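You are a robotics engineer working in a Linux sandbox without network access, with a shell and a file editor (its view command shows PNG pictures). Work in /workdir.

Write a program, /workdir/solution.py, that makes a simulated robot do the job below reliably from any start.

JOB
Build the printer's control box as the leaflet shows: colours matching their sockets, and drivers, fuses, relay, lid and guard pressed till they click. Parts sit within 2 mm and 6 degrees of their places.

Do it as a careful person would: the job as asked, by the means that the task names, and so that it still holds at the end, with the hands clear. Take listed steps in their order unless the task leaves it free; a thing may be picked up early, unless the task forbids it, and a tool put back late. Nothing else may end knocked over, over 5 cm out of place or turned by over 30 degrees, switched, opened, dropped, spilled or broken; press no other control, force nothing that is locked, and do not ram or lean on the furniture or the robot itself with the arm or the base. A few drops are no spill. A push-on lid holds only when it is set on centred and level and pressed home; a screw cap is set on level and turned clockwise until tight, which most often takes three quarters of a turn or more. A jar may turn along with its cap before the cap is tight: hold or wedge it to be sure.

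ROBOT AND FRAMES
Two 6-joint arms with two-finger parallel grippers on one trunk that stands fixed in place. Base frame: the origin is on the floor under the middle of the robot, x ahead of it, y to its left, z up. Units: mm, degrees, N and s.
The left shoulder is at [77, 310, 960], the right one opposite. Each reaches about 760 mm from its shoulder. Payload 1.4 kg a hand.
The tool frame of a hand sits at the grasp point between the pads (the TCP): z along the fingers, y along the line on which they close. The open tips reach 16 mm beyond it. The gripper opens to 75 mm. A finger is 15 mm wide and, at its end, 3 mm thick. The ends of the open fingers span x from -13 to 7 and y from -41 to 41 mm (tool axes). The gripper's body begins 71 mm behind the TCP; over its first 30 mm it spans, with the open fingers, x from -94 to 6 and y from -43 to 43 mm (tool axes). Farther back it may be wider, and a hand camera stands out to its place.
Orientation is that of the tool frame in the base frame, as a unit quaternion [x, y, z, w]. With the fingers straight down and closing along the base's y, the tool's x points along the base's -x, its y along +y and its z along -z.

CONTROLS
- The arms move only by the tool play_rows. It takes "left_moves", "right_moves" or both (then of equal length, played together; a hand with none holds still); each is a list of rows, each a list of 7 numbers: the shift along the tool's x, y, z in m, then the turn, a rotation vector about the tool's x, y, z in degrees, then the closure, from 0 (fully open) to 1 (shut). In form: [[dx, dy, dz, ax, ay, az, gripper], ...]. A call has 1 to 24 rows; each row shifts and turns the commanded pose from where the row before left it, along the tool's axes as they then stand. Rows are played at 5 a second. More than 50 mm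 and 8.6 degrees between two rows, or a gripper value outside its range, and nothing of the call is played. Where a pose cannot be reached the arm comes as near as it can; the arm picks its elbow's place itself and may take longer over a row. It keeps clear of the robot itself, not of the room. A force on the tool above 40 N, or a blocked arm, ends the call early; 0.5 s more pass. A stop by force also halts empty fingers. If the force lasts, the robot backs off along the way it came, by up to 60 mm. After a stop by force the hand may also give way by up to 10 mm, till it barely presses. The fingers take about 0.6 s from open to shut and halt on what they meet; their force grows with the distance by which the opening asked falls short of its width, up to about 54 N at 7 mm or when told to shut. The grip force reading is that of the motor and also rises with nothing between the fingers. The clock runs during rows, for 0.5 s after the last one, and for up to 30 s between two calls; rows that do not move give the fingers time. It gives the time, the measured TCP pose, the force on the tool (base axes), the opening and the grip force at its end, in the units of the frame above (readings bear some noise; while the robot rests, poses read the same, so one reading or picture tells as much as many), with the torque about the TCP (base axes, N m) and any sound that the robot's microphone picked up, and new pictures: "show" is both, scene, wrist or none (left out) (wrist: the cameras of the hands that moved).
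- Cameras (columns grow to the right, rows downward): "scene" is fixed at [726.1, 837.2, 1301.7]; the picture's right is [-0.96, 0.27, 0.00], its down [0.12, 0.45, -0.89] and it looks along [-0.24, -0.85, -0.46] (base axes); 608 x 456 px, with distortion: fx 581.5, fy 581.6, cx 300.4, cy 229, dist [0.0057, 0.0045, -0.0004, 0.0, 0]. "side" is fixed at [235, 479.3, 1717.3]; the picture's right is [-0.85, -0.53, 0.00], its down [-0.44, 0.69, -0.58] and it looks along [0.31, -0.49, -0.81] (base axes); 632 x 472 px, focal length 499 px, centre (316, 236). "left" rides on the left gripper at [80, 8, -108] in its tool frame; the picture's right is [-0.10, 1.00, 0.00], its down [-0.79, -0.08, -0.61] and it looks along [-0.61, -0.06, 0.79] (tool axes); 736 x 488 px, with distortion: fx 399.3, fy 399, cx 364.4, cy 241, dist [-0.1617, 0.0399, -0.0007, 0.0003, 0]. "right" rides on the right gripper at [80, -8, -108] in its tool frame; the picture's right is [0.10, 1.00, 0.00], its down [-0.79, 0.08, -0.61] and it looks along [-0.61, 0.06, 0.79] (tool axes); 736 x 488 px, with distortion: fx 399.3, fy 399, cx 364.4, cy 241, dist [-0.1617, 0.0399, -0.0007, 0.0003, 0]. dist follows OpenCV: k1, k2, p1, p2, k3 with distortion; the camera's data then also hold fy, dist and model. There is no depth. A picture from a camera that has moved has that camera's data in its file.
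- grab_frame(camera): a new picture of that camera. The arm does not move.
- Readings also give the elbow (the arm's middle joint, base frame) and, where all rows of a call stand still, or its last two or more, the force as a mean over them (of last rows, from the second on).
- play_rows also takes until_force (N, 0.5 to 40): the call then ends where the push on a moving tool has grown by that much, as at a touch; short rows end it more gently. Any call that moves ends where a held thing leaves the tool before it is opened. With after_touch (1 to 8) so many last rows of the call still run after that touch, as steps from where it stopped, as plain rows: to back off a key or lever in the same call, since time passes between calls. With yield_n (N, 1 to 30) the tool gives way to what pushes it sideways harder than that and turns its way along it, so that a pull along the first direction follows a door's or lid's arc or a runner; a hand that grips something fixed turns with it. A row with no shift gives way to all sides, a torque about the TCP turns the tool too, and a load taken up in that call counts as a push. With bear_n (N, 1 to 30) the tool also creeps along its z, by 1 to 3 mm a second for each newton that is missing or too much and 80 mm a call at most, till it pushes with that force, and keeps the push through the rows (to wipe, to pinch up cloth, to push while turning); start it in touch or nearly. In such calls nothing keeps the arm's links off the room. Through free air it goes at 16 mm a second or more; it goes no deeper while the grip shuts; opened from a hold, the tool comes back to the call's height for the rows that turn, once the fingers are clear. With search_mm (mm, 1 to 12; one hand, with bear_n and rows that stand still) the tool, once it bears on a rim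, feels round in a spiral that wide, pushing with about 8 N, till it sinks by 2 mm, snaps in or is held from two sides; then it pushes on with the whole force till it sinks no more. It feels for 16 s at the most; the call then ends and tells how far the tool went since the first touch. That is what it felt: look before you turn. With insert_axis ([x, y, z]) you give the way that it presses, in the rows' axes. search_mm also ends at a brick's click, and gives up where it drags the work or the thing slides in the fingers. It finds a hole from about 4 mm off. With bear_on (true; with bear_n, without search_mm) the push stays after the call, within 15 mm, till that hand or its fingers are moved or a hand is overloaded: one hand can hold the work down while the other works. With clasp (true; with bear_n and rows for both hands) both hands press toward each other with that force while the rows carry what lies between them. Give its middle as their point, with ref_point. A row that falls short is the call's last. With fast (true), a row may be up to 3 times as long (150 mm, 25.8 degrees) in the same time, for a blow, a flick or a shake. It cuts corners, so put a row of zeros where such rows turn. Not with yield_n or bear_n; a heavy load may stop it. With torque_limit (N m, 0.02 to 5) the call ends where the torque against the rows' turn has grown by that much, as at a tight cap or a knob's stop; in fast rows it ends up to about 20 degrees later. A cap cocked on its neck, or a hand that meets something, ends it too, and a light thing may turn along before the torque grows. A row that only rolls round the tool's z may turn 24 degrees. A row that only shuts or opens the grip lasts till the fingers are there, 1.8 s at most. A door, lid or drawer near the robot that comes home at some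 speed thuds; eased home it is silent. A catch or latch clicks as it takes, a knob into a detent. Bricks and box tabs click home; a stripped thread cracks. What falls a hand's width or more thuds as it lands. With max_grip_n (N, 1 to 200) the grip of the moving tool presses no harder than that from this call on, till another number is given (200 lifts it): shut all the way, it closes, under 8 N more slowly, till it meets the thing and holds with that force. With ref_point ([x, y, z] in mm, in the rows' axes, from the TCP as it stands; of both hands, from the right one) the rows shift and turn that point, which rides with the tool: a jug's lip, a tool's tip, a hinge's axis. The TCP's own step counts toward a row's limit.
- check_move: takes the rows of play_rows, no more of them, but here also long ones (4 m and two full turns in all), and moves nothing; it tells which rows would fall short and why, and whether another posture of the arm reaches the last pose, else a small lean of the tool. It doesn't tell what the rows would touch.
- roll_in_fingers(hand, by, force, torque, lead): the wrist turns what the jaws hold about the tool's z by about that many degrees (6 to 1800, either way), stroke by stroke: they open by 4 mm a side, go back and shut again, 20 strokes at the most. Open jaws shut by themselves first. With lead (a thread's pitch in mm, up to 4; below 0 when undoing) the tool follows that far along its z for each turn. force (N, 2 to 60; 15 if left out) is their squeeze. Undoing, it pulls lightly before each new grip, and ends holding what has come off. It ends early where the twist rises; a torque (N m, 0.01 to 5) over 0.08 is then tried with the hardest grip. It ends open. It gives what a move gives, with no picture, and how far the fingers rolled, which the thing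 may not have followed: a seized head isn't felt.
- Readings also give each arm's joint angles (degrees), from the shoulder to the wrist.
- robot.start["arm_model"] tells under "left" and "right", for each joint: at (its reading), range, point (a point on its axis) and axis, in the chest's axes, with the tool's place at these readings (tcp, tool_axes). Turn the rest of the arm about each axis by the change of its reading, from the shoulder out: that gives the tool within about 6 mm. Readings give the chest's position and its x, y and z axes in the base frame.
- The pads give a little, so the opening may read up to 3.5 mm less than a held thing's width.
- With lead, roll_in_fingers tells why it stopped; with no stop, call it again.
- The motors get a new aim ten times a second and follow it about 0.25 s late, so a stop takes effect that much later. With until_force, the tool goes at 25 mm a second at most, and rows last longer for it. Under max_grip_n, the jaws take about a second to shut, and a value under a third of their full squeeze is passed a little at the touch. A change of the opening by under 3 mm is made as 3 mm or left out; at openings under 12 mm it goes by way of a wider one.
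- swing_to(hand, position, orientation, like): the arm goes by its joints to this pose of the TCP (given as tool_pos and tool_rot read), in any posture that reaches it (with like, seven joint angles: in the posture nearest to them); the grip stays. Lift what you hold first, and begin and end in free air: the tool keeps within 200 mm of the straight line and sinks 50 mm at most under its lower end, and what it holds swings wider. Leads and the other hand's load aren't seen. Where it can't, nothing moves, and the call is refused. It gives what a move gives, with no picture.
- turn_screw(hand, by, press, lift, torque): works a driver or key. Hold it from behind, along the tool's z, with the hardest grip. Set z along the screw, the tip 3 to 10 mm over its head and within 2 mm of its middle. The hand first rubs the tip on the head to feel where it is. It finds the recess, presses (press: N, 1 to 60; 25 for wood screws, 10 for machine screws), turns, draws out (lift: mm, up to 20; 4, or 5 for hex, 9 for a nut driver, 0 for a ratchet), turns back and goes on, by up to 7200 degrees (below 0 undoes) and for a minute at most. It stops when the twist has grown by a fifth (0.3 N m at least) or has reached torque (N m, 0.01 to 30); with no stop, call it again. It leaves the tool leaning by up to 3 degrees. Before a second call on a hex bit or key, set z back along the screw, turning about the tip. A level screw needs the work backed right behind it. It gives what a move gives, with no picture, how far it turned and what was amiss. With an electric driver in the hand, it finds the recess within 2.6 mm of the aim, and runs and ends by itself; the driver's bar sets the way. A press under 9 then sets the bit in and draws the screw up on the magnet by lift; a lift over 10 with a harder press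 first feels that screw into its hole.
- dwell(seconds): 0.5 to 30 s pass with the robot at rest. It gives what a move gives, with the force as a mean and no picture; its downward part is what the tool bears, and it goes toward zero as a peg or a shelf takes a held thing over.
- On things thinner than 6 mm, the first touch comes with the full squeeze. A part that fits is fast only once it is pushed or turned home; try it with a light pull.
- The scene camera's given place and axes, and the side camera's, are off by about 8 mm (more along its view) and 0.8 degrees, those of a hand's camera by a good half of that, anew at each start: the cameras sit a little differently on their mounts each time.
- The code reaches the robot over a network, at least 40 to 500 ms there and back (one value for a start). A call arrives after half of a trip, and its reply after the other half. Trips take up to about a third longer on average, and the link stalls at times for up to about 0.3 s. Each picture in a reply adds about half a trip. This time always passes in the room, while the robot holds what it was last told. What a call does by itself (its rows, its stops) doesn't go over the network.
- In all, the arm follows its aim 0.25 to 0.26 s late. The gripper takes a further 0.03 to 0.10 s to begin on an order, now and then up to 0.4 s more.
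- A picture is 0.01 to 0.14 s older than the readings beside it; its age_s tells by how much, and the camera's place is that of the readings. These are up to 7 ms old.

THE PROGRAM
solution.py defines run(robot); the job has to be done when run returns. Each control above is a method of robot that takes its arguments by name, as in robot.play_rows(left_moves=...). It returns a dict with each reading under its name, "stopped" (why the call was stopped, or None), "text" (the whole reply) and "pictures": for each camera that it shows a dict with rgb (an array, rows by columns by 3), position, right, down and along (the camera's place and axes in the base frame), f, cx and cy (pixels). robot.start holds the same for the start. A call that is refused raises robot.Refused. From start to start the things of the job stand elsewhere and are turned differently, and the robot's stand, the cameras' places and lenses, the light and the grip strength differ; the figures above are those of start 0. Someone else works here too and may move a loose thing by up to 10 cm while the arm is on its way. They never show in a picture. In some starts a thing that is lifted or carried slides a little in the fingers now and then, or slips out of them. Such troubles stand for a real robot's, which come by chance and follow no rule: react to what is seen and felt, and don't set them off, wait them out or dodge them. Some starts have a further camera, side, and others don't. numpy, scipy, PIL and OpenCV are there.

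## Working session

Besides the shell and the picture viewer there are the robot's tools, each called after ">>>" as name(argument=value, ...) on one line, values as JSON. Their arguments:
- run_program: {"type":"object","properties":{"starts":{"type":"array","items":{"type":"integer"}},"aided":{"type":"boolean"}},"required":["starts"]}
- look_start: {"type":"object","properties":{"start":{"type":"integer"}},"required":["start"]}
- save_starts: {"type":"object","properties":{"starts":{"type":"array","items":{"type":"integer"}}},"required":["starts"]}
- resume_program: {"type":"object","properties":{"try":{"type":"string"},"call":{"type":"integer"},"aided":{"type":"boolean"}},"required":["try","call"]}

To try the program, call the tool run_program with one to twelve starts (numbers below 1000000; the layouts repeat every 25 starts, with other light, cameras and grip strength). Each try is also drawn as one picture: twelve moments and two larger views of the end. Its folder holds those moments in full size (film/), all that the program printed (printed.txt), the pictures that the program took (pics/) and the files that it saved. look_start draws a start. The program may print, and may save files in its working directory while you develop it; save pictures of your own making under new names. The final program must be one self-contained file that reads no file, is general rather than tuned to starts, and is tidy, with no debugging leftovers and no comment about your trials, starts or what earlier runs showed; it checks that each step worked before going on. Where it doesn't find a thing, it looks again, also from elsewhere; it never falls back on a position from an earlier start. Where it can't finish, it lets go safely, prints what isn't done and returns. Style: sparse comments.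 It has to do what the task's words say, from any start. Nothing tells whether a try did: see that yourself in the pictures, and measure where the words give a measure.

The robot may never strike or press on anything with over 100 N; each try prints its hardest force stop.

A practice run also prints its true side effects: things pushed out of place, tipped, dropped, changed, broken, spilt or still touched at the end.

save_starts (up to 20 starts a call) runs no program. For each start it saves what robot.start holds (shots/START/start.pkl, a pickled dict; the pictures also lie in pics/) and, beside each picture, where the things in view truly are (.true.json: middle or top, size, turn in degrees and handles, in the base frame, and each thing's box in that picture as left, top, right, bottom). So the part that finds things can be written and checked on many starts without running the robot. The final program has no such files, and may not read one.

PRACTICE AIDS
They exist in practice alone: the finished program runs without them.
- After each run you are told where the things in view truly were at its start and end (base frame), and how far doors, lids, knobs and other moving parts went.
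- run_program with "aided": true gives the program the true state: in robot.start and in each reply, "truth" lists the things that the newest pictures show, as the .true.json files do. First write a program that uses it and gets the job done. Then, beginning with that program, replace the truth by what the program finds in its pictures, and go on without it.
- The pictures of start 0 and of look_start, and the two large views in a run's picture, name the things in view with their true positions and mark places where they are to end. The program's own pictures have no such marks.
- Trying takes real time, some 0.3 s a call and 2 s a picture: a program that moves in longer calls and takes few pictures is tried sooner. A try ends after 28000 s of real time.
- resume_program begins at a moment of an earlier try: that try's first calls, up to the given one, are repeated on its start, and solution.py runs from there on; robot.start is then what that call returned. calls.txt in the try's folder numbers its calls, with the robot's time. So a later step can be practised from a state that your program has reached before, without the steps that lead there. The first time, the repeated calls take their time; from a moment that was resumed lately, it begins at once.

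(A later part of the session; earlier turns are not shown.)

```bash
cd /workdir; cat src/e_arm.py src/f_find.py
```

```text
# ---------------------------------------------------------------- moving a soft arm

class Trouble(Exception):
    pass


class Arm:
    """q holds the joint angles as read and cmd as commanded; goals are true poses of the tool."""
    STIFFNESS = np.radians([80, 80, 80, 14, 10, 10])

    def __init__(self, robot, name):
        self.robot, self.name, self.kin = robot, name, Kinematics(robot.start, name)
        self.world = self.slot = self.seen_at = self.last = None
        self.lash, self.closure, self.q, self.clicked = 0., 0., self.kin.q0, False
        self.drag = np.zeros((2, 6))
        self.shapes = {}
        self.read(robot.start, False)
        self.view = View(robot.start['pictures'][name])
        self.mount = inv(self.kin.tool(self.q)) @ self.view.given
        self.cmd = self.q

    def shape(self):
        opening = round(self.width * 2) / 2
        if opening not in self.shapes:
            self.shapes[opening] = hand_model(opening)
        return self.shapes[opening]

    def read(self, reply, pictures=True):
        picture = reply.get('pictures', {}).get(self.name) if pictures else None
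        self.view = View(picture) if picture else None
        key = self.name + '_'
        q = self.kin.joints(pose(reply[key + 'tool_pos'], Rotation.from_quat(reply[key + 'tool_rot']).as_matrix()))
        self.lash, self.q = np.clip(self.lash + (q[0] - self.q[0]) / .2, -1, 1), q
        self.width = reply[key + 'grip_width']
        self.force = np.array(reply.get(key + 'mean force', reply[key + 'ft_force']), float)
        self.clicked |= any(line.startswith('heard') and ('snap' in line or 'click' in line)
                            for line in reply['text'].split('\n'))

    def sync(self, q=None):
        """Make the commanded pose known again by giving it outright."""
        q = self.q if q is None else q
        T = self.kin.tool(q)
        self.cmd = q
        with contextlib.suppress(self.robot.Refused):
            self.read(self.robot.swing_to(hand=self.name, position=T[:3, 3].tolist(), like=np.insert(q, 2, 0).tolist(),
                                          orientation=Rotation.from_matrix(T[:3, :3]).as_quat().tolist()))

    def play(self, commands, still=0, show=False, closure=None, **options):
        """Command these joint angles, one set a row."""
        self.closure = self.closure if closure is None else closure
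        path = [self.cmd]
        for q in commands:
            step = inv(self.kin.tool(path[-1])) @ self.kin.tool(q)
            count = int(max(np.linalg.norm(step[:3, 3]) / 45, angle(step) / 7.8)) + 1
            path += list(np.linspace(path[-1], q, count + 1)[1:])
        path = np.array(path + [path[-1]] * still)
        T = self.kin.tool(path)
        steps = untwist(inv(T[:-1]) @ T[1:]) * np.repeat([.001, 180 / np.pi], 3)
        rows = np.c_[np.where(np.abs(steps) < 1e-9, 0, steps), np.full(len(steps), self.closure)].tolist()
        for i in range(0, len(rows), 24):
            last = dict(show='wrist') if show and i + 24 >= len(rows) else {}
            reply = self.robot.play_rows(**{self.name + '_moves': rows[i:i + 24]}, **options, **last)
            self.read(reply)
            if reply['stopped'] or 'out of reach' in reply['text']:
                self.sync()
                raise Trouble('the %s arm was stopped: %s' % (self.name, reply['stopped'] or 'out of reach'))
        self.cmd = path[-1]

    def look(self, *things, also=()):
        """Track these things in a fresh picture; those in also only serve as landmarks."""
        if self.view is None:
            self.play([], 1, show=True)
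        self.last, self.view = self.view, None
        self.world.age(self)
        seen = [self.world.track(self, self.last, thing, False) for thing in also]
        if seen.count(False) > 1 and not any(seen):
            self.world.strain(self, 40)
            seen = [self.world.track(self, self.last, thing, False) for thing in also]
        for thing, there in zip(also, seen):
            if there is False:
                self.world.unsettle(thing, .7)
        return [self.world.track(self, self.last, thing) for thing in things]

    def tool(self):
        return self.world.where(self)

    def solve(self, T, straightest=1):
        """The joint readings at which the tool is truly at T."""
        true = q = self.kin.joints(T, straightest)
        for _ in range(2):
            q = true - self.world.error(self, q)
        return q

    def friction(self, q, way):
        """How far the command has to lead each joint to keep it moving that way."""
        w = xf(self.kin.tool(q), self.kin.wrist) - self.kin.base
        band = np.array([.4, .55 - .2 * way[1] + .0026 * np.hypot(w[0], w[1]), .95, .9, .9, .9])
        return way * (band + np.where(way > 0, *self.drag))

    def follow(self, qs, show=False, still=3, closure=None, **options):
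        """Lead the joints along these readings against their friction, then let them rest."""
        qs = np.array([self.q, *qs])
        ahead = np.arange(len(qs) - 1)
        commands = []
        for i in ahead:
            rest = qs[min(i + 5, len(qs) - 1)] - qs[max(min(i, len(qs) - 6), 0)]
            commands.append(qs[i + 1] + self.friction(qs[i + 1], np.sign(rest) * (np.abs(rest) > .12)))
        self.play(commands + [commands[-1]] * still + [qs[-1]], 1, show, closure, **options)

    def line(self, A, B):
        """Readings along a straight line, as far as the arm reaches."""
        return self.solve(between(A, B, np.linspace(0, 1, 16)), 12)

    def glide(self, qs, speed=28, **options):
        """Pass through these readings at about speed mm a row, easing in and out."""
        qs = np.vstack([self.q, np.clip(qs, *self.kin.limits.T + [[3], [-3]])])
        T = self.kin.tool(qs)
        steps = untwist(inv(T[:-1]) @ T[1:]).reshape(-1, 2, 3)
        ends = np.cumsum([0, *(np.linalg.norm(steps, axis=2) * [1, 260]).max(1) + 1e-6])
        left, marks = 0., []
        while left < ends[-1] - .2 or not marks:
            marks.insert(0, ends[-1] - left)
            left += min(speed, 1 + .9 * left, 6 + .5 * (ends[-1] - left))
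        self.follow(np.array([np.interp(marks, ends, q) for q in qs.T]).T, **options)

    def move(self, goal, **options):
        self.glide(self.line(self.tool(), goal), **options)

    def rise(self, height, **options):
        self.move(raised(self.tool(), height), speed=8, **options)

    def nudge(self, dq, show=False):
        """Pulse the joints on by dq and learn their friction from how far they got."""
        q, way = self.q, np.sign(dq)
        rows = 2 if np.abs(dq).max() < .6 else 4
        self.play([q + dq + self.friction(q, way)] * rows + [q + dq], 1, show)
        short = np.clip((dq - (self.q - q)) * way, -.4, .4)
        stuck = np.abs(self.q - q) < .03
        for side, moved in enumerate((way > 0, way < 0)):
            self.drag[side] += moved * np.where(stuck, np.maximum(.6 * short, .1), .5 * short)
        self.drag = np.clip(self.drag, -.6, .8)

    def creep(self, goal, point, mm, degrees, rise=0., tries=14):
        """Bring a point of the tool within mm (x, y, height) of its place at goal, or rise mm above it.

        With a rise, it aims so that lowering the shoulder alone sets the point on its place, and it ends
        if the point gets there by itself. x and y are along and across the fingers' plane.
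        """
        self.drag *= .6
        if self.kin.slack(self.solve(goal)) < -4:
            raise Trouble('a pose is out of reach')
        self.sync(self.cmd)
        for attempt in range(tries + 1):
            T = self.tool()
            level = np.c_[np.cross(goal[:3, 1], UP), goal[:3, 1], UP].T
            A = np.kron(np.eye(2), level @ T[:3, :3]) @ adjoint(pose(-point))
            J = A @ self.kin.jacobian(self.q + self.world.error(self, self.q))
            miss = np.r_[level @ (xf(goal, point) - xf(T, point)), level @ rotvec(goal[:3, :3] @ T[:3, :3].T)]
            W = np.eye(6)
            if rise:
                if miss[2] > -.3 * rise:
                    return False
                W[:2, 2] = -J[:2, 1] / J[2, 1]
            miss = W @ miss + rise * np.eye(6)[2]
            scale = 1 / np.r_[mm, np.radians(degrees)] / (1 + max(0, attempt - 6) * .12)
            J, miss = scale[:, None] * (W @ J), scale * miss
            if np.abs(miss).max() < 1 or attempt == tries:
                return np.abs(miss).max() < 1
            best, caution = (np.inf, None), .004 if attempt < 6 else .02
            for chosen in itertools.product((0, 1), repeat=6):
                K = J * chosen
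                noise = (K * K).sum(0)
                dq = np.linalg.solve(K.T @ K + np.diag(caution * noise + .01), K.T @ miss)
                cost = ((miss - K @ dq) ** 2).sum() + noise @ (.06 ** 2 + caution * dq ** 2)
                if any(chosen) and cost < best[0]:
                    best = cost, dq
            self.nudge(best[1] * min(1, 2.5 / np.abs(best[1]).max()))

    def grip(self, opening, force=None, show=False):
        options = {} if force is None else dict(max_grip_n=force)
        self.play([], 5 if force else 3, show, max(0, 1 - opening / 75), **options)

    def sink(self, mm):
        """Lower the hand by the shoulder alone."""
        dq = np.eye(6)[1] * mm / -(self.tool()[2, :3] @ self.kin.jacobian(self.q)[:3, 1])
        self.play([self.q + self.friction(self.q, np.sign(dq)) + dq * share for share in (.3, .6, 1, 1)], 2)

    def touch_down(self):
        """Lower the hand till it, or what it holds, meets something."""
        down = np.r_[-.004 * self.kin.tool(self.cmd)[2, :3], 0, 0, 0, self.closure].tolist()
        for _ in range(5):
            reply = self.robot.play_rows(**{self.name + '_moves': [down] * 15}, until_force=5)
            self.read(reply)
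            if reply['stopped'] or 'touch' in reply['text']:
                break
        self.sync()

    def press(self, force, point, way):
        """Lead the joints so that a point of the tool pushes that way with this force. False if the arm balks."""
        J, way = self.kin.jacobian(self.q), way @ self.tool()[:3, :3]
        turns = np.sign(np.linalg.lstsq(J, np.r_[way, 0, 0, 0], rcond=None)[0]) * [0, 1, 1, 1, 0, 0]
        lead = way @ (adjoint(pose(-point)) @ J)[:3] * force * (180 / np.pi / 1000) / self.STIFFNESS
        goal = self.q + lead + .7 * self.friction(self.q, turns)
        try:
            self.play([(self.cmd + goal) / 2, goal], 3)
        except Trouble:
            return False
        return True

    def relax(self, **options):
        self.play([(self.cmd + self.q) / 2, self.q], 2, **options)
# ---------------------------------------------------------------- finding things

def resting_turns(model):
    """Rotations at which a thing lies still: on its feet and, if it is small, on any broad face of its hull."""
    if model.half.max() > 15:
        return [np.eye(3)]
    planes = np.unique(ConvexHull(model.corners).equations.round(3), axis=0)
    heights = planes[:, :3] @ model.centre + planes[:, 3]
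    feet = model.centre - planes[:, :3] * heights[:, None]
    steady = (feet @ planes[:, :3].T + planes[:, 3] < .02).all(1)
    return [Rotation.align_vectors(-UP, n)[0].as_matrix() for n in planes[steady, :3]]


def apart(thing, A, B):
    """The angle between two poses of a thing, given its symmetry."""
    return min(angle(inv(A) @ B @ flat(0, 0, 0, k * 360 / thing.turns)) for k in range(thing.turns))


class Finder:
    AREA = np.stack(np.mgrid[200:720, -720:680], -1).astype(np.float32)

    def __init__(self, world, trays):
        self.world, self.trays, self.lenience = world, trays, 0

    def floor(self, point, trays=None):
        """The height of the table or tray under a point."""
        on = any((np.abs(xf(inv(self.world.where(t)), point)[:2]) < t.model.half[:2]).all()
                 for t in trays or self.trays if t.T is not None)
        return TRAY if on else TABLE

    def ground(self, thing, point):
        """The height at which a thing lies about a point, and how uneven it is there; it may have fallen on others."""
        if thing.plan is None:
            return self.floor(point), 0
        radius = np.linalg.norm(thing.model.half[:2])
        around = point[:2] + np.vstack([disc(0, 0, share * radius, 16) for share in (.3, .7, 1.1)])
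        heights = Terrain(self.world, self.trays, self.world.stack(thing), 0).under(around)
        return np.median(heights[:32]), np.ptp(heights) * (np.ptp(heights) > 2)

    @staticmethod
    def lay(model, point, R, floor):
        """The pose of a model that rests at this turn with its middle over the point."""
        low = ((model.corners - model.centre) @ R[2]).min()
        return pose(np.r_[point[:2], floor - low] - R @ model.centre, R)

    def tipped(self, model, T, floor):
        """The pose in which a model comes to rest from T: on its nearest face."""
        normal = max((R[2] for R in resting_turns(model)), key=lambda n: n @ T[2, :3])
        R = Rotation.align_vectors(UP, T[:3, :3] @ normal)[0].as_matrix() @ T[:3, :3]
        return self.lay(model, xf(T, model.centre), R, floor)

    def settle(self, thing, T, ground, mm=3, degrees=3):
        """Expect a thing to rest near T."""
        (floor, uneven), size = ground, thing.model.half.max()
        unsure = (3 if floor < TRAY and any(t.T is None for t in self.trays) else .4) + min(uneven / 2, 8)
        level = (2 if size < 15 else .3) + min(20 * uneven / size, 15)
        self.world.put(thing, self.tipped(thing.model, T, floor), (mm, mm, unsure), (level, level, degrees))

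    def unhidden(self, arm, view, thing=None):
        """Which pixels show neither a hand nor a known thing; with a thing given, nor a known one of its colour."""
        mask, screens = np.ones_like(view.valid, np.uint8), self.world.screens(arm)
        up = self.world.locate(arm)[0][2, :3]
        solids = [(xf(T, P), colour, k < 2) for k, (model, T) in enumerate(screens) for P, colour, _ in model.solids]
        for P, colour, hand in sorted(solids, key=lambda s: (s[2], (s[0] @ up).max())):
            if P[:, 2].min() > 10:
                shows = thing is not None and not hand and colour != (thing.colour or thing.model.solids[0][1])
                cv2.fillConvexPoly(mask, cv2.convexHull(np.int32(view.pixel(P))), int(shows))
        return cv2.erode(mask * view.valid, np.ones((9, 9), np.uint8))

    def from_above(self, arm, view, mask, z, step=1):
        """The picture laid out on a level plane: its points, their colours and which of them the mask shows."""
        points = np.insert(self.AREA[::step, ::step], 2, z, 2)
        P = xf(inv(self.world.locate(arm)[0]), points)
        uv = np.float32(view.pixel(P))
        shown = cv2.remap(mask, uv[..., 0], uv[..., 1], cv2.INTER_NEAREST) > 0
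        return points, view.colours(uv), shown & (P[..., 2] > 20)

    def find_tray(self, arm, view, tray):
        """Look for a rectangle of the tray's size that is less yellow than the table."""
        points, colours, shown = self.from_above(arm, view.even, self.unhidden(arm, view), TABLE + 6, 2)
        tint = cv2.GaussianBlur(colours[..., 2], (0, 0), 1.5)
        slope = np.stack(np.gradient(tint))
        size = np.linalg.norm(slope, axis=0)
        slope *= shown * size / (size ** 2 + 4) * (size < 25)
        for other in self.trays:
            if other.T is not None:
                slope *= (np.abs(xf(inv(self.world.where(other)), points)[..., :2]) > other.model.half[:2] + 15).any(-1)
        best = 0, None
        for yaw in np.arange(0, 180, 2.5):
            box = np.zeros((220, 220), np.float32)
            cv2.fillConvexPoly(box, np.int32(rect(0, 0, 165, 100) @ spin(2, yaw)[1::-1, :2].T + 110.5), 1)
            score = sum(cv2.filter2D(s, -1, k, borderType=cv2.BORDER_CONSTANT) for s, k in zip(slope, np.gradient(box)))
            if score.max() / 530 > best[0]:
                best = score.max() / 530, flat(*points.reshape(-1, 3)[score.argmax(), :2], TABLE, yaw)
        if best[0] > .45:
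            self.world.put(tray, best[1], (8, 8, .3), (.2, .2, 2))
            if self.world.track(arm, view, tray, False):
                for thing in self.world.things:
                    if thing.T is not None and thing not in self.trays and self.floor(thing.T[:3, 3], [tray]) > TABLE:
                        self.world.level(thing, self.lay(thing.model, thing.T[:3, 3], thing.T[:3, :3], TRAY)[2, 3])
                return True
            tray.T = None
        return False

    def spots(self, arm, view, thing):
        """Points on the table at which the picture may show the thing, the likeliest first."""
        top = max(self.world.stack(thing), key=lambda t: (t.colour == ORANGE, t.colour == GREEN, t is thing))
        fallen = thing.plan is not None and self.lenience > 0
        mask = self.unhidden(arm, view, top if fallen else None)
        points = (self.blobs if top.colour else self.patterns)(arm, view, mask, top)
        if fallen:
            eye, terrain = self.world.locate(arm)[0][:3, 3], Terrain(self.world, self.trays, (), 0)
            lifts = np.arange(60., -1, -2)
            paths = [p + np.outer(lifts, eye - p) / (eye - p)[2] for p in points]
            points = [P[np.argmax((TRAY + lifts <= terrain.under(P)) | (lifts == 0))] for P in paths]
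        front = min((self.world.where(t)[0, 3] - 150 for t in self.trays if t.T is not None), default=200)
        return [p for p in points if front < p[0] < 700 and abs(p[1]) < 680]

    def blobs(self, arm, view, mask, thing):
        mask, half = mask * (likeness(view.soft, thing.colour) > .5), thing.model.half
        mask = cv2.morphologyEx(mask, cv2.MORPH_CLOSE, np.ones((5, 5), np.uint8))
        stats, centres = (a[1:] for a in cv2.connectedComponentsWithStats(mask)[2:])
        C, rays = self.world.locate(arm)[0], view.ray(centres)
        ranges = (C[2, 3] - TRAY - half[2]) / np.maximum(-rays @ C[2, :3], .05)
        points = xf(C, rays * ranges[:, None])
        share = stats[:, 4] * (ranges / view.f) ** 2 * rays[:, 2] ** 3 / (4 * np.sort(half)[1:].prod())
        ok = (share > .12) & (share < 1.7)
        return points[ok][np.argsort(np.abs(np.log(share[ok] / .7)))]

    def patterns(self, arm, view, mask, thing):
        model = thing.model
        points, colours, shown = self.from_above(arm, view, mask, TRAY - 1 + 2 * model.half[2])
        light, score = np.sqrt(np.maximum(colours.mean(2), 0)), -1
        rays = unit(np.insert(np.stack(np.mgrid[-24:25, -24:25], -1).reshape(-1, 2), 2, -2000, 1))
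        for yaw in range(0, 90, 15):
            pattern = model.hits(flat(0, 0, -2000 - 2 * model.half[2], yaw), rays, ())[3].mean(1).reshape(49, 49)
            pattern = cv2.GaussianBlur(np.sqrt(pattern, dtype=np.float32), (0, 0), 1)
            score = np.maximum(score, cv2.matchTemplate(light, pattern, cv2.TM_CCOEFF_NORMED))
        score = np.pad(score, 24) * shown
        peaks = (score == cv2.dilate(score, np.ones((41, 41), np.uint8))) & (score > .58)
        return points[peaks][np.argsort(-score[peaks])][:3] - UP * model.half[2]

    def identify(self, arm, view, thing, point):
        """Put a thing, with all that sits on it, at the resting pose that best explains the picture about a point.

        Returns by how much that pose leads other turns of it, or None if none fits.
        """
        world, stack = self.world, self.world.stack(thing)
        C, others, ground = world.locate(arm)[0], world.screens(arm, stack), self.ground(thing, point)
        thing.T = np.eye(4)
        model = thing.model if len(stack) == 1 else Model(
            [(xf(world.where(t), P), colour, weight) for t in stack for P, colour, weight in t.model.solids], 2)
        radius = view.f * np.linalg.norm(model.half) / np.linalg.norm(point - C[:3, 3])
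        blur, step = 1 + int(radius / 50), 15 if radius < 40 else 10 if model.half[0] < 30 else 5
        turns = []
        for R, yaw in itertools.product(resting_turns(thing.model), np.arange(0, 360, step)):
            if all(apart(thing, pose(R=spin(2, yaw) @ R), pose(R=S)) > 2 for S in turns if thing.turns > 1):
                turns.append(spin(2, yaw) @ R)
        tries = [sweep(view, model, inv(C) @ self.lay(model, point, R, ground[0]), int(radius / 2) + 8, others, blur)
                 for R in turns]
        fits = []

        def weigh(guess, reaches=None):
            self.settle(thing, C @ guess, ground, 15, 10)
            T, _, S = world.relative(arm, thing)
            fit = (Fit(view, model, guess, T, np.linalg.inv(S), others, reaches) if reaches
                   else world.match(view, model, T, S, others))
            if fit and fit.seen:
                fit.colours, fit.start = agreement(view, model, fit.T, others), thing.T
                fit.merit = (fit.score - .3) * fit.seen + 60 * fit.colours - .5 * fit.surprise
                fits.append(fit)
                fits.sort(key=lambda f: -f.merit)

        for _, guess in sorted(tries, key=lambda t: -t[0])[:12]:
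            weigh(guess, (5 * blur, 3 * blur, 4, 2.5, 1.5))
        if radius > 60 and fits and .3 < fits[0].score < .6 and fits[0].colours > .5:
            for fit in fits[:6]:
                weigh(fit.T)
        if fits and thing.turns == 1:
            weigh(fits[0].T @ flat(0, 0, 0, 180), (2.5, 1.5))
        thing.T = None
        best = self.best = fits[0] if fits else None
        least, hues = (thing.least - self.lenience, .5) if len(stack) == 1 else (.41, .35)
        if best is None or best.score < least or best.colours < hues or best.seen < 2.5 * model.half.max():
            return None
        self.settle(thing, best.start, ground, 15, 10)
        world.learn(arm, thing, best)
        return best.merit - max((f.merit for f in fits if apart(thing, f.T, best.T) > 30), default=0)
```

```bash
cd /workdir; sed -n 1,340p src/g_job.py
```

```text
# ---------------------------------------------------------------- the job

HAND, SPREADS = hand_points()
SQUARE = (0, 90, 180, 270)
TIP = np.array([0., 0, 16])
GIVE = .12  # mm that an arm sinks by its readings, but not in truth, for a newton
RELEASE = 6  # by how much the fingers open to leave a part
STATIONS = [np.array([x, y, TABLE]) for x, ys in ((440, (280, 30, -230, -450)), (570, (-480, -220, 40, 300)),
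                                                  (360, (280, 0, -300)), (450, (500, -600))) for y in ys]


class Hopeless(Exception):
    pass


class Missing(Trouble):
    def __init__(self, thing, why='is not where it was'):
        super().__init__('the %s %s' % (thing.name, why))
        self.thing = thing


def hold(point, yaw, tilt):
    R = aim(yaw, tilt)
    return pose(np.asarray(point, float) - R @ PINCH, R)


def grips(middle, across_x, across_y, heights, offsets=(0,)):
    """Grips on a block. Across each axis it has a width and a cost, or None; the first height is the best."""
    return [(flat(*middle, z, yaw) @ pose((offset, 0, 0)), way[0], way[1] + 3 * abs(offset) + 6 * k)
            for yaw, way in zip(SQUARE, 2 * [across_y, across_x]) if way
            for k, z in enumerate(heights) for offset in offsets]


def tilt_of(T):
    return np.degrees(np.arctan2(-T[..., 2, 0], -T[..., 2, 2]))


def outline(model):
    """Points all round a model's lower side."""
    ring = model.corners[ConvexHull(model.corners[:, :2]).vertices]
    P = np.vstack([np.linspace(a, b, 2 + int(np.linalg.norm(b - a) / 8)) for a, b in zip(ring, np.roll(ring, 1, 0))])
    return np.vstack([P * [1, 1, 0], P * [.5, .5, 0], model.corners])


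class Plan:
    """An arm, its tool's pose in the part's frame, the width that it grips, its opening and where the part goes."""

    def __init__(self, arm, grasp, width, opening, place):
        self.arm, self.grasp, self.width, self.opening, self.place = arm, grasp, width, opening, place


class Job:
    def __init__(self, robot):
        self.robot = robot
        self.left, self.right = self.arms = [Arm(robot, 'left'), Arm(robot, 'right')]
        walls = [(flat(x, s * 46.5, 16, yaw), 3, abs(x) / 5)
                 for x in range(-48, 49, 16) for s in (1, -1) for yaw in (0, 180)]
        walls += [(flat(s * 60.4, y, 16, yaw), 3, 3 + abs(y) / 5)
                  for y in (-17, 0, 20) for s in (1, -1) for yaw in (90, 270)]
        self.case = Thing('case', case_model(), BLUE, 1, walls, .5)
        self.board = Thing('board', board_model(), GREEN, 1, grips((2, -9), (20, 0), (13, 8), [17]), .48)
        self.board.goes_on(self.case, flat(0, -.1, 11.85), 6.5, False)
        model, ways = driver_model(), grips((0, 0), (12, 0), None, [17]) + grips((0, 0), (15.2, 25), (20.3, 25), [11])
        self.drivers = [Thing('driver %d' % (k + 1), model, BLUE, 1, ways, .5, 4).goes_on(self.board, flat(x, y, 3.1), 7.2)
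                        for k, (x, y) in enumerate(DRIVER_SOCKETS)]
        # A push outside the pegs tips the board till its corner meets the floor. One socket is outside, one on the edge.
        for driver, share in zip(self.drivers[2:], (.5, 1)):
            driver.lean = twist(share * np.r_[.2, .8, 0, np.radians([-8.2, 2.7, 0])])
        ways = grips((0, 0), (6.3, 0), (19, 25), [16.5])
        self.fuses = [Thing(name, fuse_model(colour), colour, 2, ways, .61, 4.5).goes_on(self.board, flat(x, y, 2.5), 7.7)
                      for (name, (x, y)), colour in zip(FUSE_SOCKETS.items(), (RED, YELLOW))]
        for fuse in self.fuses:
            fuse.span, fuse.spare = 0, -.3
        ways = grips((0, 0), (15.2, 0), (19, 6), [18, 14.5], (0, 3, -3))
        ways += [(pose((0, 0, 11.25), spin(0, side)), 22.5, 30) for side in (90, -90)]
        self.relay = Thing('relay', relay_model(), BLUE, 2, ways, .48, 9).goes_on(self.board, flat(*RELAY_SOCKET, 2.6), 7.6)
        self.lid = Thing('lid', lid_model(), ORANGE, 2, grips((0, 0), (52, 0), (52, 25), [36]))
        self.lid.goes_on(self.case, flat(0, 0, 17), 5).span = 42
        self.fan = Thing('fan', fan_model(), None, 4, grips((0, 0), (40, 0), (40, 0), [7.3]), .47, 3.5)
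        self.fan.goes_on(self.lid, flat(0, 0, 38.9), 16.5, False)
        self.guard = Thing('guard', guard_model(), None, 4, grips((0, 0), (40, 0), (40, 0), [7]), .6, 3.5)
        self.guard.goes_on(self.lid, flat(0, 0, 48.9), 6.5)
        self.trays = [Thing('tray', tray_model(), SLATE, 2) for _ in range(2)]
        self.todo = [self.board, *self.drivers, *self.fuses, self.relay, self.lid, self.fan, self.guard]
        self.world = World(self.arms, [self.case, *self.todo, *self.trays])
        self.finder = Finder(self.world, self.trays)
        self.parked, self.busy, self.holders, self.attempt, self.failed = set(), self.left, [], None, []

    # -- getting about

    def terrain(self, without=()):
        return Terrain(self.world, self.trays, without)

    def load(self, arm):
        return next((t for t in self.world.things if t.parent is arm), None)

    def in_hand(self, part):
        return inv(part.parent.tool()) @ self.world.where(part)

    def underside(self, arm):
        """Points under a hand and what it holds, in the tool's frame."""
        part = self.load(arm)
        return np.vstack([HAND + SPREADS * arm.width] + ([xf(self.in_hand(part), outline(part.model))] if part else []))

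    def park(self, arm):
        if arm not in self.parked:
            side = np.sign(arm.kin.base[1])
            self.cross(arm, hold((270, side * 400, 950), side * 20, 0))
            self.parked.add(arm)

    def travel(self, arm, goal, **options):
        self.park(self.right if arm is self.left else self.left)
        if arm in self.parked:
            arm.sync(arm.cmd)
        self.parked.discard(arm)
        self.busy = arm
        self.cross(arm, goal, **options)

    def cross(self, arm, goal, **options):
        """Go up, across at the lowest level that is clear, and down."""
        terrain, start = self.terrain(), arm.tool()
        points = np.vstack([self.underside(arm), HAND + SPREADS * 75 * (1 - options.get('closure', arm.closure))])
        for level in min(start[2, 3], goal[2, 3]) + np.arange(0, 200, 8):
            A, B = (raised(T, max(0, level - T[2, 3])) for T in (start, goal))
            up, down = arm.line(start, A), arm.line(B, goal)
            qs = np.linspace(up[-1], down[0], 50)
            if terrain.room(arm.kin.tool(qs + self.world.error(arm, qs)), points).min() > 15:
                break
        arm.glide(np.vstack([up, qs, down]), **options)

    # -- searching

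    def landmarks(self, arm, but=()):
        eye = self.world.locate(arm)[0][:3, 3]
        return [t for t in self.world.things if t not in but and t.T is not None and t.parent is None
                and np.linalg.norm(self.world.where(t)[:3, 3] - eye) < 230 + 2.5 * t.model.half.max()]

    def scan(self, point, distance, turn):
        """Look at a point past the fingertips with the best placed hand; returns that arm, or None."""
        for arm in sorted(self.arms, key=lambda a: abs(a.kin.base[1] - point[1]) + 1000 * bool(self.load(a))):
            radial = np.degrees(np.arctan2(*(point - arm.kin.base)[1::-1]))
            for tilt, more in ((5, 0), (-5, 0), (12, 0), (-15, 0), (20, 0), (28, 10), (35, 40)):
                R = aim(radial + turn, tilt)
                goal = pose(point - R @ (arm.mount[:3, 3] + (distance + more) * unit(np.array([-.4, 0, 1]))), R)
                if arm.kin.slack(arm.solve(goal)) > 2:
                    self.travel(arm, goal, show=True, closure=arm.closure * bool(self.load(arm)))
                    arm.look(also=self.landmarks(arm))
                    return arm
        return None

    def inspect(self, thing, point):
        """Look closely, and from other sides, till it is clear whether and how the thing lies at a point."""
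        failures = evidence = 0
        for distance, turn in ((235, 0), (195, 0), (195, 40), (195, -40)):
            arm = self.scan(point, distance + .6 * thing.model.half.max(), turn)
            if arm is None:
                continue
            if thing.T is None:
                spots = [p for p in self.finder.spots(arm, arm.last, thing) if np.linalg.norm(p - point) < 50]
                if not spots:
                    return
                point = min(spots, key=lambda p: np.linalg.norm(p - point))
            else:
                point = xf(thing.T, thing.model.centre)
            before, lead = thing.T, self.finder.identify(arm, arm.last, thing, point)
            if lead is None:
                failures, evidence = failures + 1, 0
            else:
                evidence = lead + evidence * (before is not None and apart(thing, before, thing.T) < 30)
            if failures == 2 or evidence > 12:
                return

    def search(self, near=None):
        """Look over the table, first about a point, till every thing is found."""
        things = sorted(self.world.things, key=lambda t: (t in self.trays, t.model.half.max() < 30, t is self.case))
        for turn, self.finder.lenience in ((0, 0), (30, .04), (-30, .08)):
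            points = STATIONS[:] if near is None else [near, *sorted(STATIONS, key=lambda p: np.linalg.norm(p - near))]
            tried = []
            while points and (wanted := [t for t in things if t.T is None]):
                point = points.pop(0)
                arm = self.scan(point, 360, turn)
                if arm is None:
                    continue
                for tray in [t for t in wanted if t in self.trays][:1]:
                    if self.finder.find_tray(arm, arm.last, tray) and abs(tray.T[0, 3] - 20 - point[0]) > 20:
                        points.insert(0, tray.T[:3, 3] - [20, 0, 0])
                leads = [(t, p) for t in wanted if t not in self.trays for p in self.finder.spots(arm, arm.last, t)]
                for thing, spot in leads:
                    taken = any((np.abs(xf(inv(t.T), spot) - t.model.centre) < t.model.half + 10).all()
                                for t in wanted if t.T is not None and t not in self.trays)
                    again = any(model is thing.model and np.linalg.norm(spot - p) < 15 for model, p in tried)
                    unlikely = not turn and thing not in (self.case, self.relay) and (spot[:2] > (640, 530)).any()
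                    if thing.T is None and not (taken or again or unlikely):
                        tried.append((thing.model, spot))
                        self.inspect(thing, spot)
        if any(t.T is None for t in things):
            raise Hopeless('not found: ' + ', '.join(t.name for t in things if t.T is None))

    # -- planning

    def strain(self, arm, T):
        """What it costs to work with the tool at these poses; infinite beyond the reach."""
        q = arm.solve(T)
        slack = arm.kin.slack(q)
        tilt = tilt_of(T)
        cost = np.abs(tilt - 6) / 2 + np.maximum(14 - slack, 0) * 1.5 + np.interp(q[..., 2], (0, 52, 58), (90, 3.6, 0))
        cost += 1.5 * np.maximum(np.abs(tilt - 6) - 42, 0) + np.maximum(np.abs(q[..., 0]) - 50, 0)
        for bad in self.failed:
            off = np.linalg.norm((T - bad)[..., :3, :], axis=-2)
            cost = cost + 12 * ((off[..., 3] < 20) & (off[..., :3].max(-1) < .3))
        return np.where((slack > 3) & (np.abs(T[..., 2, 1]) < .2) & (T[..., 2, 2] < -.5), cost, np.inf)

    def grasps(self, arm, part):
        """The ways in which the arm can take a part, or holds it: tool poses in its frame, widths, openings, costs."""
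        if part.parent is arm:
            return (np.array([a]) for a in (inv(self.in_hand(part)), part.plan.width, part.plan.opening, 0))
        tilts = np.arange(-180, 180, 3)
        grasps = np.concatenate([frame @ hold((0, 0, 0), 0, tilts) for frame, _, _ in part.grips])
        widths, costs = np.repeat([g[1:] for g in part.grips], len(tilts), 0).T
        tools, terrain = self.world.where(part) @ grasps, self.terrain()
        costs = costs + self.strain(arm, tools)
        grasps, tools, widths, costs = (a[np.isfinite(costs)] for a in (grasps, tools, widths, costs))
        rooms = [terrain.room(tools, HAND + SPREADS * (widths + gap)[:, None, None]) for gap in (6, 9, 12, 17)]
        narrow = np.min(rooms[2:], 0) < np.minimum(np.min(rooms[:2], 0) - 1, 1)
        room = np.where(narrow, np.min(rooms[:2], 0), np.min(rooms[2:], 0))
        lift = np.clip(2.6 - room, 0, part.lift)
        grasps[:, :3, 3] += lift[:, None] * self.world.where(part)[2, :3]
        hidden = self.terrain([part]).room(tools, np.linspace(arm.mount[:3, 3], PINCH, 24)[:-2]) < 0
        costs += 3 * lift + 6 * np.maximum(2.6 - room - lift, 0) + 40 * hidden + 15 * narrow
        return (a[room + lift > .8] for a in (grasps, widths, widths + np.where(narrow, 9, 17), costs))

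    def plan(self, part, places, costs=0, tilts=(-58, 58)):
        """The cheapest way to take a part and bring it to one of these places, or None."""
        terrain, held, best = self.terrain([part]), part.parent in self.arms, (np.inf, None)
        costs = np.broadcast_to(costs, len(places))
        for arm in [part.parent] if held else self.arms:
            grasps, widths, openings, extra = self.grasps(arm, part)
            x, y, z = np.einsum('pi,gij->jgp', places[:, 2, :3], grasps[:, :3, :3])
            tilt = np.degrees(np.arctan2(-x, -z))
            g, p = np.nonzero((np.abs(y) < (.19 if held else .06)) & (tilts[0] < tilt) & (tilt < tilts[1]))
            bound = extra[g] + costs[p] + np.abs(tilt[g, p] - 6) / 2
            for k in np.array_split(np.argsort(bound), len(bound) // 1000 + 1):
                if not len(k) or bound[k[0]] >= best[0]:
                    break
                tools = places[p[k]] @ grasps[g[k]]
                total = extra[g[k]] + costs[p[k]] + self.strain(arm, tools)
                i = np.flatnonzero(total < best[0])
                i = i[terrain.room(tools[i], HAND + SPREADS * (widths[g[k[i]], None, None] + RELEASE)) > 2 - 3 * held]
                if len(i):
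                    j = k[i[total[i].argmin()]]
                    best = total[i].min(), Plan(arm, grasps[g[j]], widths[g[j]], openings[g[j]], places[p[j]])
        return best[1]

    def seats(self, part):
        return self.world.where(part.base) @ part.seat @ flat(0, 0, 0, np.arange(part.turns) * 360 / part.turns) @ part.lean

    def least_tilt(self, arm, places, point, yaws):
        """For each place of the case, the least tilt at which the arm reaches a point of it."""
        tilts = np.arange(0, 41, 2)
        q = arm.solve(places[:, None, None] @ hold(point, np.array(yaws)[:, None], tilts))
        return np.where((arm.kin.slack(q) > 10) & (q[..., 2] > 50), tilts, 60).min((1, 2))

    def awkwardness(self, places):
        """How badly the arms have to stretch or twist to fill the case at these places."""
        turn = np.abs(wrap(np.degrees(np.arctan2(places[:, 1, 0], places[:, 0, 0])) + 100))
        needs = [self.least_tilt(self.left, places, (x, 21, 32), [90]) for x in (-36, 36)]
        needs += [self.least_tilt(self.right, places, (*RELAY_SOCKET, 32), SQUARE) - 2,
                  self.least_tilt(self.right, places, (0, 0, 53), (0, 180))]
        return np.max(needs, 0) + .2 * np.sum(needs, 0) + turn / 10 + np.maximum(turn - 40, 0)

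    def case_places(self):
        """Places for the case on the bare table between the trays, as near the front as it goes."""
        terrain = self.terrain([self.case])
        middles = np.array([self.world.where(tray)[:3, 3] for tray in self.trays])
        rim = outline(self.case.model) * [1.13, 1.16, 0]
        places = []
        for yaw in np.arange(0, 360, 7.5):
            depth = (np.abs(spin(2, yaw)[0, :2]) * self.case.model.half[:2]).sum()
            x, y = np.meshgrid(middles[:, 0].mean() - 105 + depth + np.arange(0, 130, 10),
                               np.arange(*np.sort(middles[:, 1]) + [200, -200], 6))
            T = pose(np.stack([x, y, 0 * x + TABLE], -1), spin(2, yaw))
            free = terrain.under(xf(T, rim)).max(-1) < TABLE + 1
            places += [row[ok][0] for row, ok in zip(T, free) if ok.any()]
        return np.reshape(places, (-1, 4, 4))

    def rests(self, part):
        """Places to set a part down and their costs: on its feet if possible, else ready to be stood up."""
        terrain, small = self.terrain([part]), part.model.half.max() < 15
        grid = np.mgrid[-130:131:20, -65:66:13, 4:5].reshape(3, -1).T
        spots = np.vstack([xf(self.world.where(tray), grid) for tray in self.trays])
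        radius = 29 if small else np.linalg.norm(part.model.half[:2]) + 4
        around = np.c_[np.vstack([disc(0, 0, r, 24) for r in np.linspace(0, radius, 6)]), np.zeros(144)]
        spots = spots[terrain.under(spots[:, None] + around).max(1) < TRAY + 1.5]
        for holder in self.holders:
            spots = spots[np.linalg.norm(spots - holder, axis=1) > radius + 16]
        feet = part.model.feet.max(0)
        steady = .65 * np.degrees(np.arctan2(feet[[1, 0]], part.model.centre[2])) * small
        stands = feet[:2].min() > 1
        turns = [(spin(axis, lean), abs(lean) * 2.5 + 500 * (not stands)) for axis in (0, 1) for lean in range(-24, 25, 3)
                 if abs(lean) <= steady[axis]]
        turns += [(spin(axis, side + lean), 200 + abs(lean))
                  for axis in (0, 1) for side in (90, -90) for lean in range(-30, 31, 10) if small]
        R = (spin(2, np.arange(0, 360, 15))[:, None] @ [R for R, _ in turns]).reshape(-1, 3, 3)
        cost = np.tile([cost for _, cost in turns], 24)
        origins = -R @ part.model.centre - np.outer(((part.model.corners - part.model.centre) @ R[:, 2].T).min(0), UP)
        places, costs = [np.empty((0, 4, 4))], [[]]
        for arm, reach in itertools.product(self.arms, (320, 420)):
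            out, chosen = (spots - arm.kin.base)[:, :2], []
            far = np.linalg.norm(out, axis=1)
            for k in np.argsort(np.abs(far - reach) + np.abs(out[:, 1]) / 5):
                if len(chosen) < 4 and all(np.linalg.norm(spots[k] - spots[j]) > 40 for j in chosen):
                    chosen.append(k)
                    askew = np.abs(R[:, :2, 2] @ unit(out[k]) + (1 if stands else -.35))
                    places.append(pose(spots[k] + origins, R))
                    costs.append(cost + np.where(cost < 200, 0, 100 * askew + abs(far[k] - 420) / 4))
        places, costs = np.concatenate(places), np.concatenate(costs)
        if not stands and self.world.known(part.base):
            T, parent, part.parent = part.T, part.parent, None
            for k in np.argsort(costs)[:200]:
                part.T = self.finder.tipped(part.model, places[k], TRAY)
                costs[k] -= 150 * bool(self.seating(part))
            part.T, part.parent = T, parent
        return places, costs

    # -- handling

    def take(self, part, plan):
        arm, world, part.plan = plan.arm, self.world, plan
        if part.parent is arm:
            return
        planned = world.where(part)
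        self.attempt = planned @ plan.grasp
        for height in (65, 24, 3):
            goal = raised(world.where(part) @ plan.grasp, height) @ pose((0, 0, -.4 * height * (height > 3)))
            if height == 65:
                self.travel(arm, goal, show=True, closure=0)
            else:
                arm.move(goal, speed=8 if height == 3 else 20, show=True, closure=1 - plan.opening / 75)
            seen = arm.look(part, also=self.landmarks(arm, [part, *self.trays]))[0]
            if not (seen or seen is None and height < 65):
```

```bash
cd /workdir; sed -n 341,660p src/g_job.py
```

```text
                raise Missing(part)
            moved = inv(planned) @ world.where(part)
            if height == 65 and (angle(moved) > 12 or np.linalg.norm(moved[:3, 3]) > 25):
                raise Trouble('the %s lies elsewhere' % part.name)
        widest = part.spare + (np.ptp(part.model.corners @ plan.grasp[:3, 1]) if part.clicks else plan.width)
        # Too wide a grip has caught a holder or a rim as well: the part is nearer to the camera than it seemed.
        for nearer in (0, 3, 6):
            goal = pose(nearer * unit((world.locate(arm)[0] - world.where(part))[:3, 3])) @ world.where(part) @ plan.grasp
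            arm.creep(goal, PINCH, (1, .7, .7), (1, 1.5, 1.5))
            if np.linalg.norm(xf(goal, PINCH) - xf(arm.tool(), PINCH)) > 3.5:
                raise Missing(part)
            arm.grip(0, 60 if part.clicks else 40)
            if plan.width - 3.5 < arm.width < widest:
                break
            empty = arm.width < widest
            arm.grip(plan.opening)
            if empty or nearer == 6:
                raise Missing(part)
        plan.width = max(plan.width, arm.width)
        # The pads centre the part and set it square to themselves.
        off = untwist(pose(-PINCH) @ inv(arm.tool()) @ goal @ pose(PINCH)) * [1, 0, 1, 0, 1, 0]
        held = arm.tool() @ pose(PINCH) @ twist(off) @ pose(-PINCH) @ inv(plan.grasp)
        world.put(part, inv(world.locate(arm)[0]) @ held, .35, .7, arm)
        world.unsettle(part, .3)
        start = arm.tool()
        arm.rise(22, show=True)
        self.check_hold(part)
        if part in self.fuses and self.holder_follows(part, held):
            arm.move(start, speed=6)
            self.let_go(part, plan.opening)
            raise Missing(part, 'jams in its holder')

    def holder_follows(self, fuse, stood):
        """Whether the dark face of the holder shows under a lifted fuse rather than where it stood."""
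        def light(T):
            T = inv(self.world.locate(fuse.parent)[0]) @ T
            eye = inv(T)[:2, 3]
            face = np.c_[eye / np.abs(eye / HOLDER).max() + disc(0, 0, 1.8), np.full(12, 3)]
            return np.median(fuse.parent.last.colours(fuse.parent.last.pixel(xf(T, face))).mean(1))

        return stood[2, 2] > .95 and light(self.world.where(fuse)) < .7 * light(stood)

    def check_hold(self, part, landmarks=()):
        """Look how a part sits in the fingers; it may have slid or dropped."""
        arm = part.parent
        self.world.unsettle(part, .06)
        if arm.look(part, also=landmarks)[0] is False or arm.width < part.plan.width - 3.5:
            raise Missing(part)

    def let_go(self, part, opening, onto=None):
        arm = part.parent
        arm.grip(opening)
        self.world.attach(part, onto)
        arm.rise(40, show=True)

    def set_down(self, part):
        """Put a held part on the table or a tray, and see where it comes to rest."""
        arm, place = part.parent, part.plan.place
        self.attempt = place @ inv(self.in_hand(part))
        self.travel(arm, raised(self.attempt, 20), show=True)
        self.check_hold(part, self.landmarks(arm))
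        goal = raised(place, 6) @ inv(self.in_hand(part))
        arm.move(goal, speed=8)
        arm.creep(goal, xf(self.in_hand(part), part.model.centre), (2.5, 2.5, 2), (1.5, 1.5, 3), tries=8)
        arm.sink((self.world.where(part) - place)[2, 3] + 1.5)
        arm.relax()
        self.let_go(part, part.plan.opening)
        self.finder.settle(part, part.T, (self.finder.floor(part.T[:3, 3]), 0))
        if not arm.look(part)[0]:
            raise Missing(part)

    def gap(self, part, seat):
        """Where the part is, seen from its seat."""
        return inv(self.world.where(part.base) @ seat) @ self.world.where(part)

    def aside(self, part, seat, offset):
        return np.linalg.norm(self.gap(part, seat)[:2, 3] - part.lean[:2, 3] / 2 - offset)

    def line_up(self, part, seat, offset):
        """Bring a held part just over its seat."""
        arm, world = part.parent, self.world
        touch, degrees = part.depth + angle(part.lean) / 6, (.8, .8, min(.6, 15 / part.model.half[0]))

        def goal(height):
            place = world.where(part.base) @ seat @ pose((*offset, 0)) @ part.lean
            return raised(place, touch + height) @ inv(self.in_hand(part))

        def check(may_hide=True):
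            self.check_hold(part)
            world.unsettle(part.base, .03)
            seen = world.track(arm, arm.last, part.base)
            if part is self.lid and not may_hide:
                seen = world.track(arm, arm.last, self.board) or seen
            elif part.base is self.board and (not seen or tilt_of(arm.tool()) > 40):
                seen = world.track(arm, arm.last, self.case) or seen
            if not (seen or may_hide and seen is None):
                raise Missing(part.base)

        if np.linalg.norm(self.gap(part, seat)[:3, 3]) > touch + 20:
            if part.model.half[0] > 30:
                # A broad part hides its seat, so the first look is from beside it.
                terrain, points = self.terrain(), self.underside(arm)
                peeks = [goal(height) @ pose((0, side * 1.3 * part.model.half[0], 0)) for height in (40, 70) for side in (1, -1)]
                self.travel(arm, min(peeks, key=lambda T: (terrain.room(T, points) < 12, arm.solve(T)[2] < 40,
                                                           np.linalg.norm((T - arm.tool())[:3, 3]))), show=True)
                check(False)
            self.travel(arm, goal(25), show=True)
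            check(part.model.half[0] > 30)
        arm.move(goal(9), speed=12, show=True)
        check()
        for _ in range(5):
            there = arm.creep(goal(-1.2), self.in_hand(part)[:3, 3], (.5, .35, 2.5), degrees, 6.2)
            before = self.gap(part, seat)
            if before[2, 3] < touch + 1:
                if self.aside(part, seat, offset) < 1.1 or before[2, 3] < part.depth - 2.5:
                    break
                arm.rise(7)
            check()
            if there and np.abs((before - self.gap(part, seat))[:2, 3]).max() < .35:
                break

    def push_home(self, part, seat, offset):
        """Lower and press a part that is lined up. False if it only rests on the rim."""
        arm, world, point = part.parent, self.world, self.in_hand(part)[:3, 3]
        arm.clicked = False
        arm.sink(self.gap(part, seat)[2, 3] - part.depth + 1)
        if self.aside(part, seat, offset) > 1.9 and self.gap(part, seat)[2, 3] > part.depth - 2.5:
            return False
        heights = []
        for force in (3, 7, 11, 15, 18, 21, 24, 27) if part.clicks else (1.5, 2.5, 3, 4, 4, 4, 5, 5):
            pressing = arm.press(force, point, -(world.where(part.base) @ seat @ part.lean)[:3, 2])
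            heights.append(self.gap(part, seat)[2, 3] + GIVE * force)
            astray = force < 8 and self.aside(part, seat, offset) > 5
            if not pressing or astray or (arm.clicked if part.clicks else heights[-1] < 1 and force > 2):
                break
        arm.relax()
        world.strain(arm, force / 2)
        world.unsettle(part, .3)
        world.unsettle(part.base, .3)
        if arm.clicked or not part.clicks:
            return arm.clicked or heights[-1] < max(part.depth - 3.5, heights[0] - 2.2)
        world.unsettle(part, 1)
        self.check_hold(part)
        world.track(arm, arm.last, part.base)
        highest = xf(self.gap(part, seat), part.model.feet)[:, 2].max()
        return highest < part.depth - 2.2 and self.aside(part, seat, (0, 0)) < 3

    def lift_off(self, part, seat):
        """Raise a part off the rim. If the board comes up with it, it was in: both go back, and the answer is False."""
        arm, board = part.parent, self.board
        arm.rise(6, show=True)
        if part.base is not board:
            return True
        self.world.loosen(board, (.5, .5, 4), (4, 4, .5))
        arm.look(self.case, board)
        lifted = ((board.T - board.seat) @ seat)[2, 3] > 3
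        self.world.put(board, board.seat, .5, .4, self.case)
        if lifted:
            arm.rise(-6)
            self.push_home(part, seat, self.gap(part, seat)[:2, 3])
        return not lifted

    def thumb(self, arm, part, seat, turn):
        """Press a part along its own axis with the fingertips; if it is cocked, on its higher side."""
        world, gap = self.world, self.gap(part, seat)
        most = np.minimum(.45 * part.model.half[:2], 5)
        height = max(P[:, 2].max() for P, _, _ in part.model.solids if np.ptp(P[:, 1]) > 9)
        top = xf(world.where(part), (*part.grips[0][0][:2, 3] + np.clip(35 * gap[2, :2], -most, most), height))
        goal = pose(top - turn @ TIP, turn)
        arm.move(raised(goal, 6), speed=10, closure=1 - part.span / 75)
        arm.creep(goal, TIP, (.8, .6, 2), (2, 2, 3), 4)
        arm.sink(xf(arm.tool(), TIP)[2] - top[2] + 1)
        for force in (4, 10, 16, 21, 25, 28) if part.clicks else (2, 4):
            if not arm.press(force, TIP, -(world.where(part.base) @ seat @ part.lean @ gap)[:3, 2]) or arm.clicked:
                break
        arm.relax()
        world.unsettle(part.base, .5)
        arm.rise(30)
        arm.grip(part.plan.opening + 15, show=True)

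    def is_home(self, arm, part, seat):
        """Look at a part that has been let go on its seat."""
        doubt = (.3, .5) if arm.clicked else ((.7, .7, 2), (3, 3, 1))
        self.world.put(part, raised(seat, 0 if arm.clicked else 1), *doubt, part.base)
        seen = arm.look(part.base, part)[1]
        gap = self.gap(part, seat)
        return arm.clicked if part.clicks else seen and np.abs(gap[:3, 3]).max() < 1.5 and angle(gap) < 3

    def insert(self, part):
        arm, world, self.attempt = part.parent, self.world, None
        seats = part.seat @ flat(0, 0, 0, np.arange(part.turns) * 360 / part.turns)
        seat = min(seats, key=lambda S: angle(inv(world.where(part.base) @ S) @ part.plan.place))
        x, y = self.in_hand(part)[1, :2]
        for along, across in 2 * [(0, 0)] + [(1, 0), (-1, 0), (0, .7), (0, -.7), (2, 0), (-2, 0), (0, 0)]:
            offset = across * x - along * y, across * y + along * x
            self.line_up(part, seat, offset)
            if self.push_home(part, seat, offset) or not self.lift_off(part, seat):
                break
        else:
            raise Hopeless('the %s does not go in' % part.name)
        turn = arm.tool()[:3, :3]
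        self.let_go(part, part.plan.width + RELEASE, part.base)
        for presses in range(4):
            if self.is_home(arm, part, seat):
                return
            if presses < 3:
                self.thumb(arm, part, seat, turn)
        raise Hopeless('the %s does not go home' % part.name)

    def seating(self, part):
        """A plan to seat a part in one grip, or None. A fallen fuse cannot be stood up, so it goes in from the side."""
        return self.plan(part, self.seats(part), tilts=(-40, 58) if part in self.fuses else (-16, 38))

    def fetch(self, part):
        """Get a part into a grip with which it can be seated; stand it up or turn it first where need be."""
        if part in self.fuses and self.world.where(part)[2, 2] < .9:
            part.model = fuse_model(part.colour, True)
        for _ in range(5):
            if plan := self.seating(part):
                return self.take(part, plan)
            self.shift(part, *self.rests(part))
        raise Hopeless('there is no way to bring the %s to its place' % part.name)

    def shift(self, part, places, costs):
        """Move a thing to the best of these places."""
        plan = self.plan(part, places, costs)
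        if plan is None:
            raise Missing(part, 'cannot be moved from where it seems to be')
        self.take(part, plan)
        self.set_down(part)

    def place_case(self):
        """Bring the case to where both arms can work in it."""
        for _ in range(4):
            places = self.case_places()
            if not len(places):
                return
            costs = self.awkwardness(places)
            now = np.inf if self.case.parent else self.awkwardness(self.world.where(self.case)[None])[0]
            if now < costs.min() + 8:
                return
            self.shift(self.case, places[costs < now], 4 * costs[costs < now])

    # -- the whole job

    def recover(self, trouble):
        """Get clear and forget what is not where it was; returns the point at which to look for it."""
        arm, world = self.busy, self.world
        if self.attempt is not None:
            self.failed.append(self.attempt)
        lost = world.bottom(trouble.thing) if isinstance(trouble, Missing) else self.load(arm)
        arm.move(raised(arm.tool(), max(0, TABLE + 90 - arm.tool()[2, 3])), speed=10)
        if lost is None:
            return None
        if lost.parent is arm and arm.width > 1.5:
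            for much in (.3, 3):
                world.unsettle(lost, much)
                if arm.width > lost.plan.width - 3.5 and arm.look(lost)[0]:
                    return None
            self.give_up_hold(arm)
        point = np.r_[world.where(lost)[:2, 3], TABLE]
        lost.T = lost.parent = None
        return point

    def give_up_hold(self, arm):
        """Lower whatever the hand holds onto a free spot, by touch, and let it go."""
        part = self.load(arm)
        plan = self.plan(part, *self.rests(part))
        if plan:
            self.travel(arm, raised(plan.place, 20) @ inv(self.in_hand(part)))
        arm.touch_down()
        self.let_go(part, part.plan.opening)

    def install(self, part):
        near = None
        for _ in range(8):
            try:
                self.search(near)
                if self.case.parent is None and self.case.T[2, 2] < .999:
                    self.finder.settle(self.case, self.case.T, (self.finder.floor(self.case.T[:3, 3]), 0))
                self.holders = self.holders or [fuse.T[:3, 3] for fuse in self.fuses]
                if part is self.board and part.parent is None:
                    self.place_case()
                self.fetch(part)
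                return self.insert(part)
            except Trouble as trouble:
                print('Again with the %s: %s.' % (part.name, trouble))
                near = self.recover(trouble)
        raise Hopeless('too many mishaps with the ' + part.name)

    def build(self):
        for arm in self.arms:
            for _ in range(2):
                self.world.calibrate(arm, arm.view)
            arm.sync()
        while self.todo:
            self.install(self.todo[0])
            self.todo.pop(0)

    def withdraw(self):
        for arm in self.arms:
            if self.load(arm):
                self.give_up_hold(arm)
        for arm in self.arms:
            self.park(arm)


def run(robot):
    job = Job(robot)
    for step in (job.build, job.withdraw):
        try:
            step()
        except Exception as trouble:
            print('Stopped: %s.' % trouble)
    print('Not done: ' + ', '.join(part.name for part in job.todo) if job.todo else 'The control box is built.')
```

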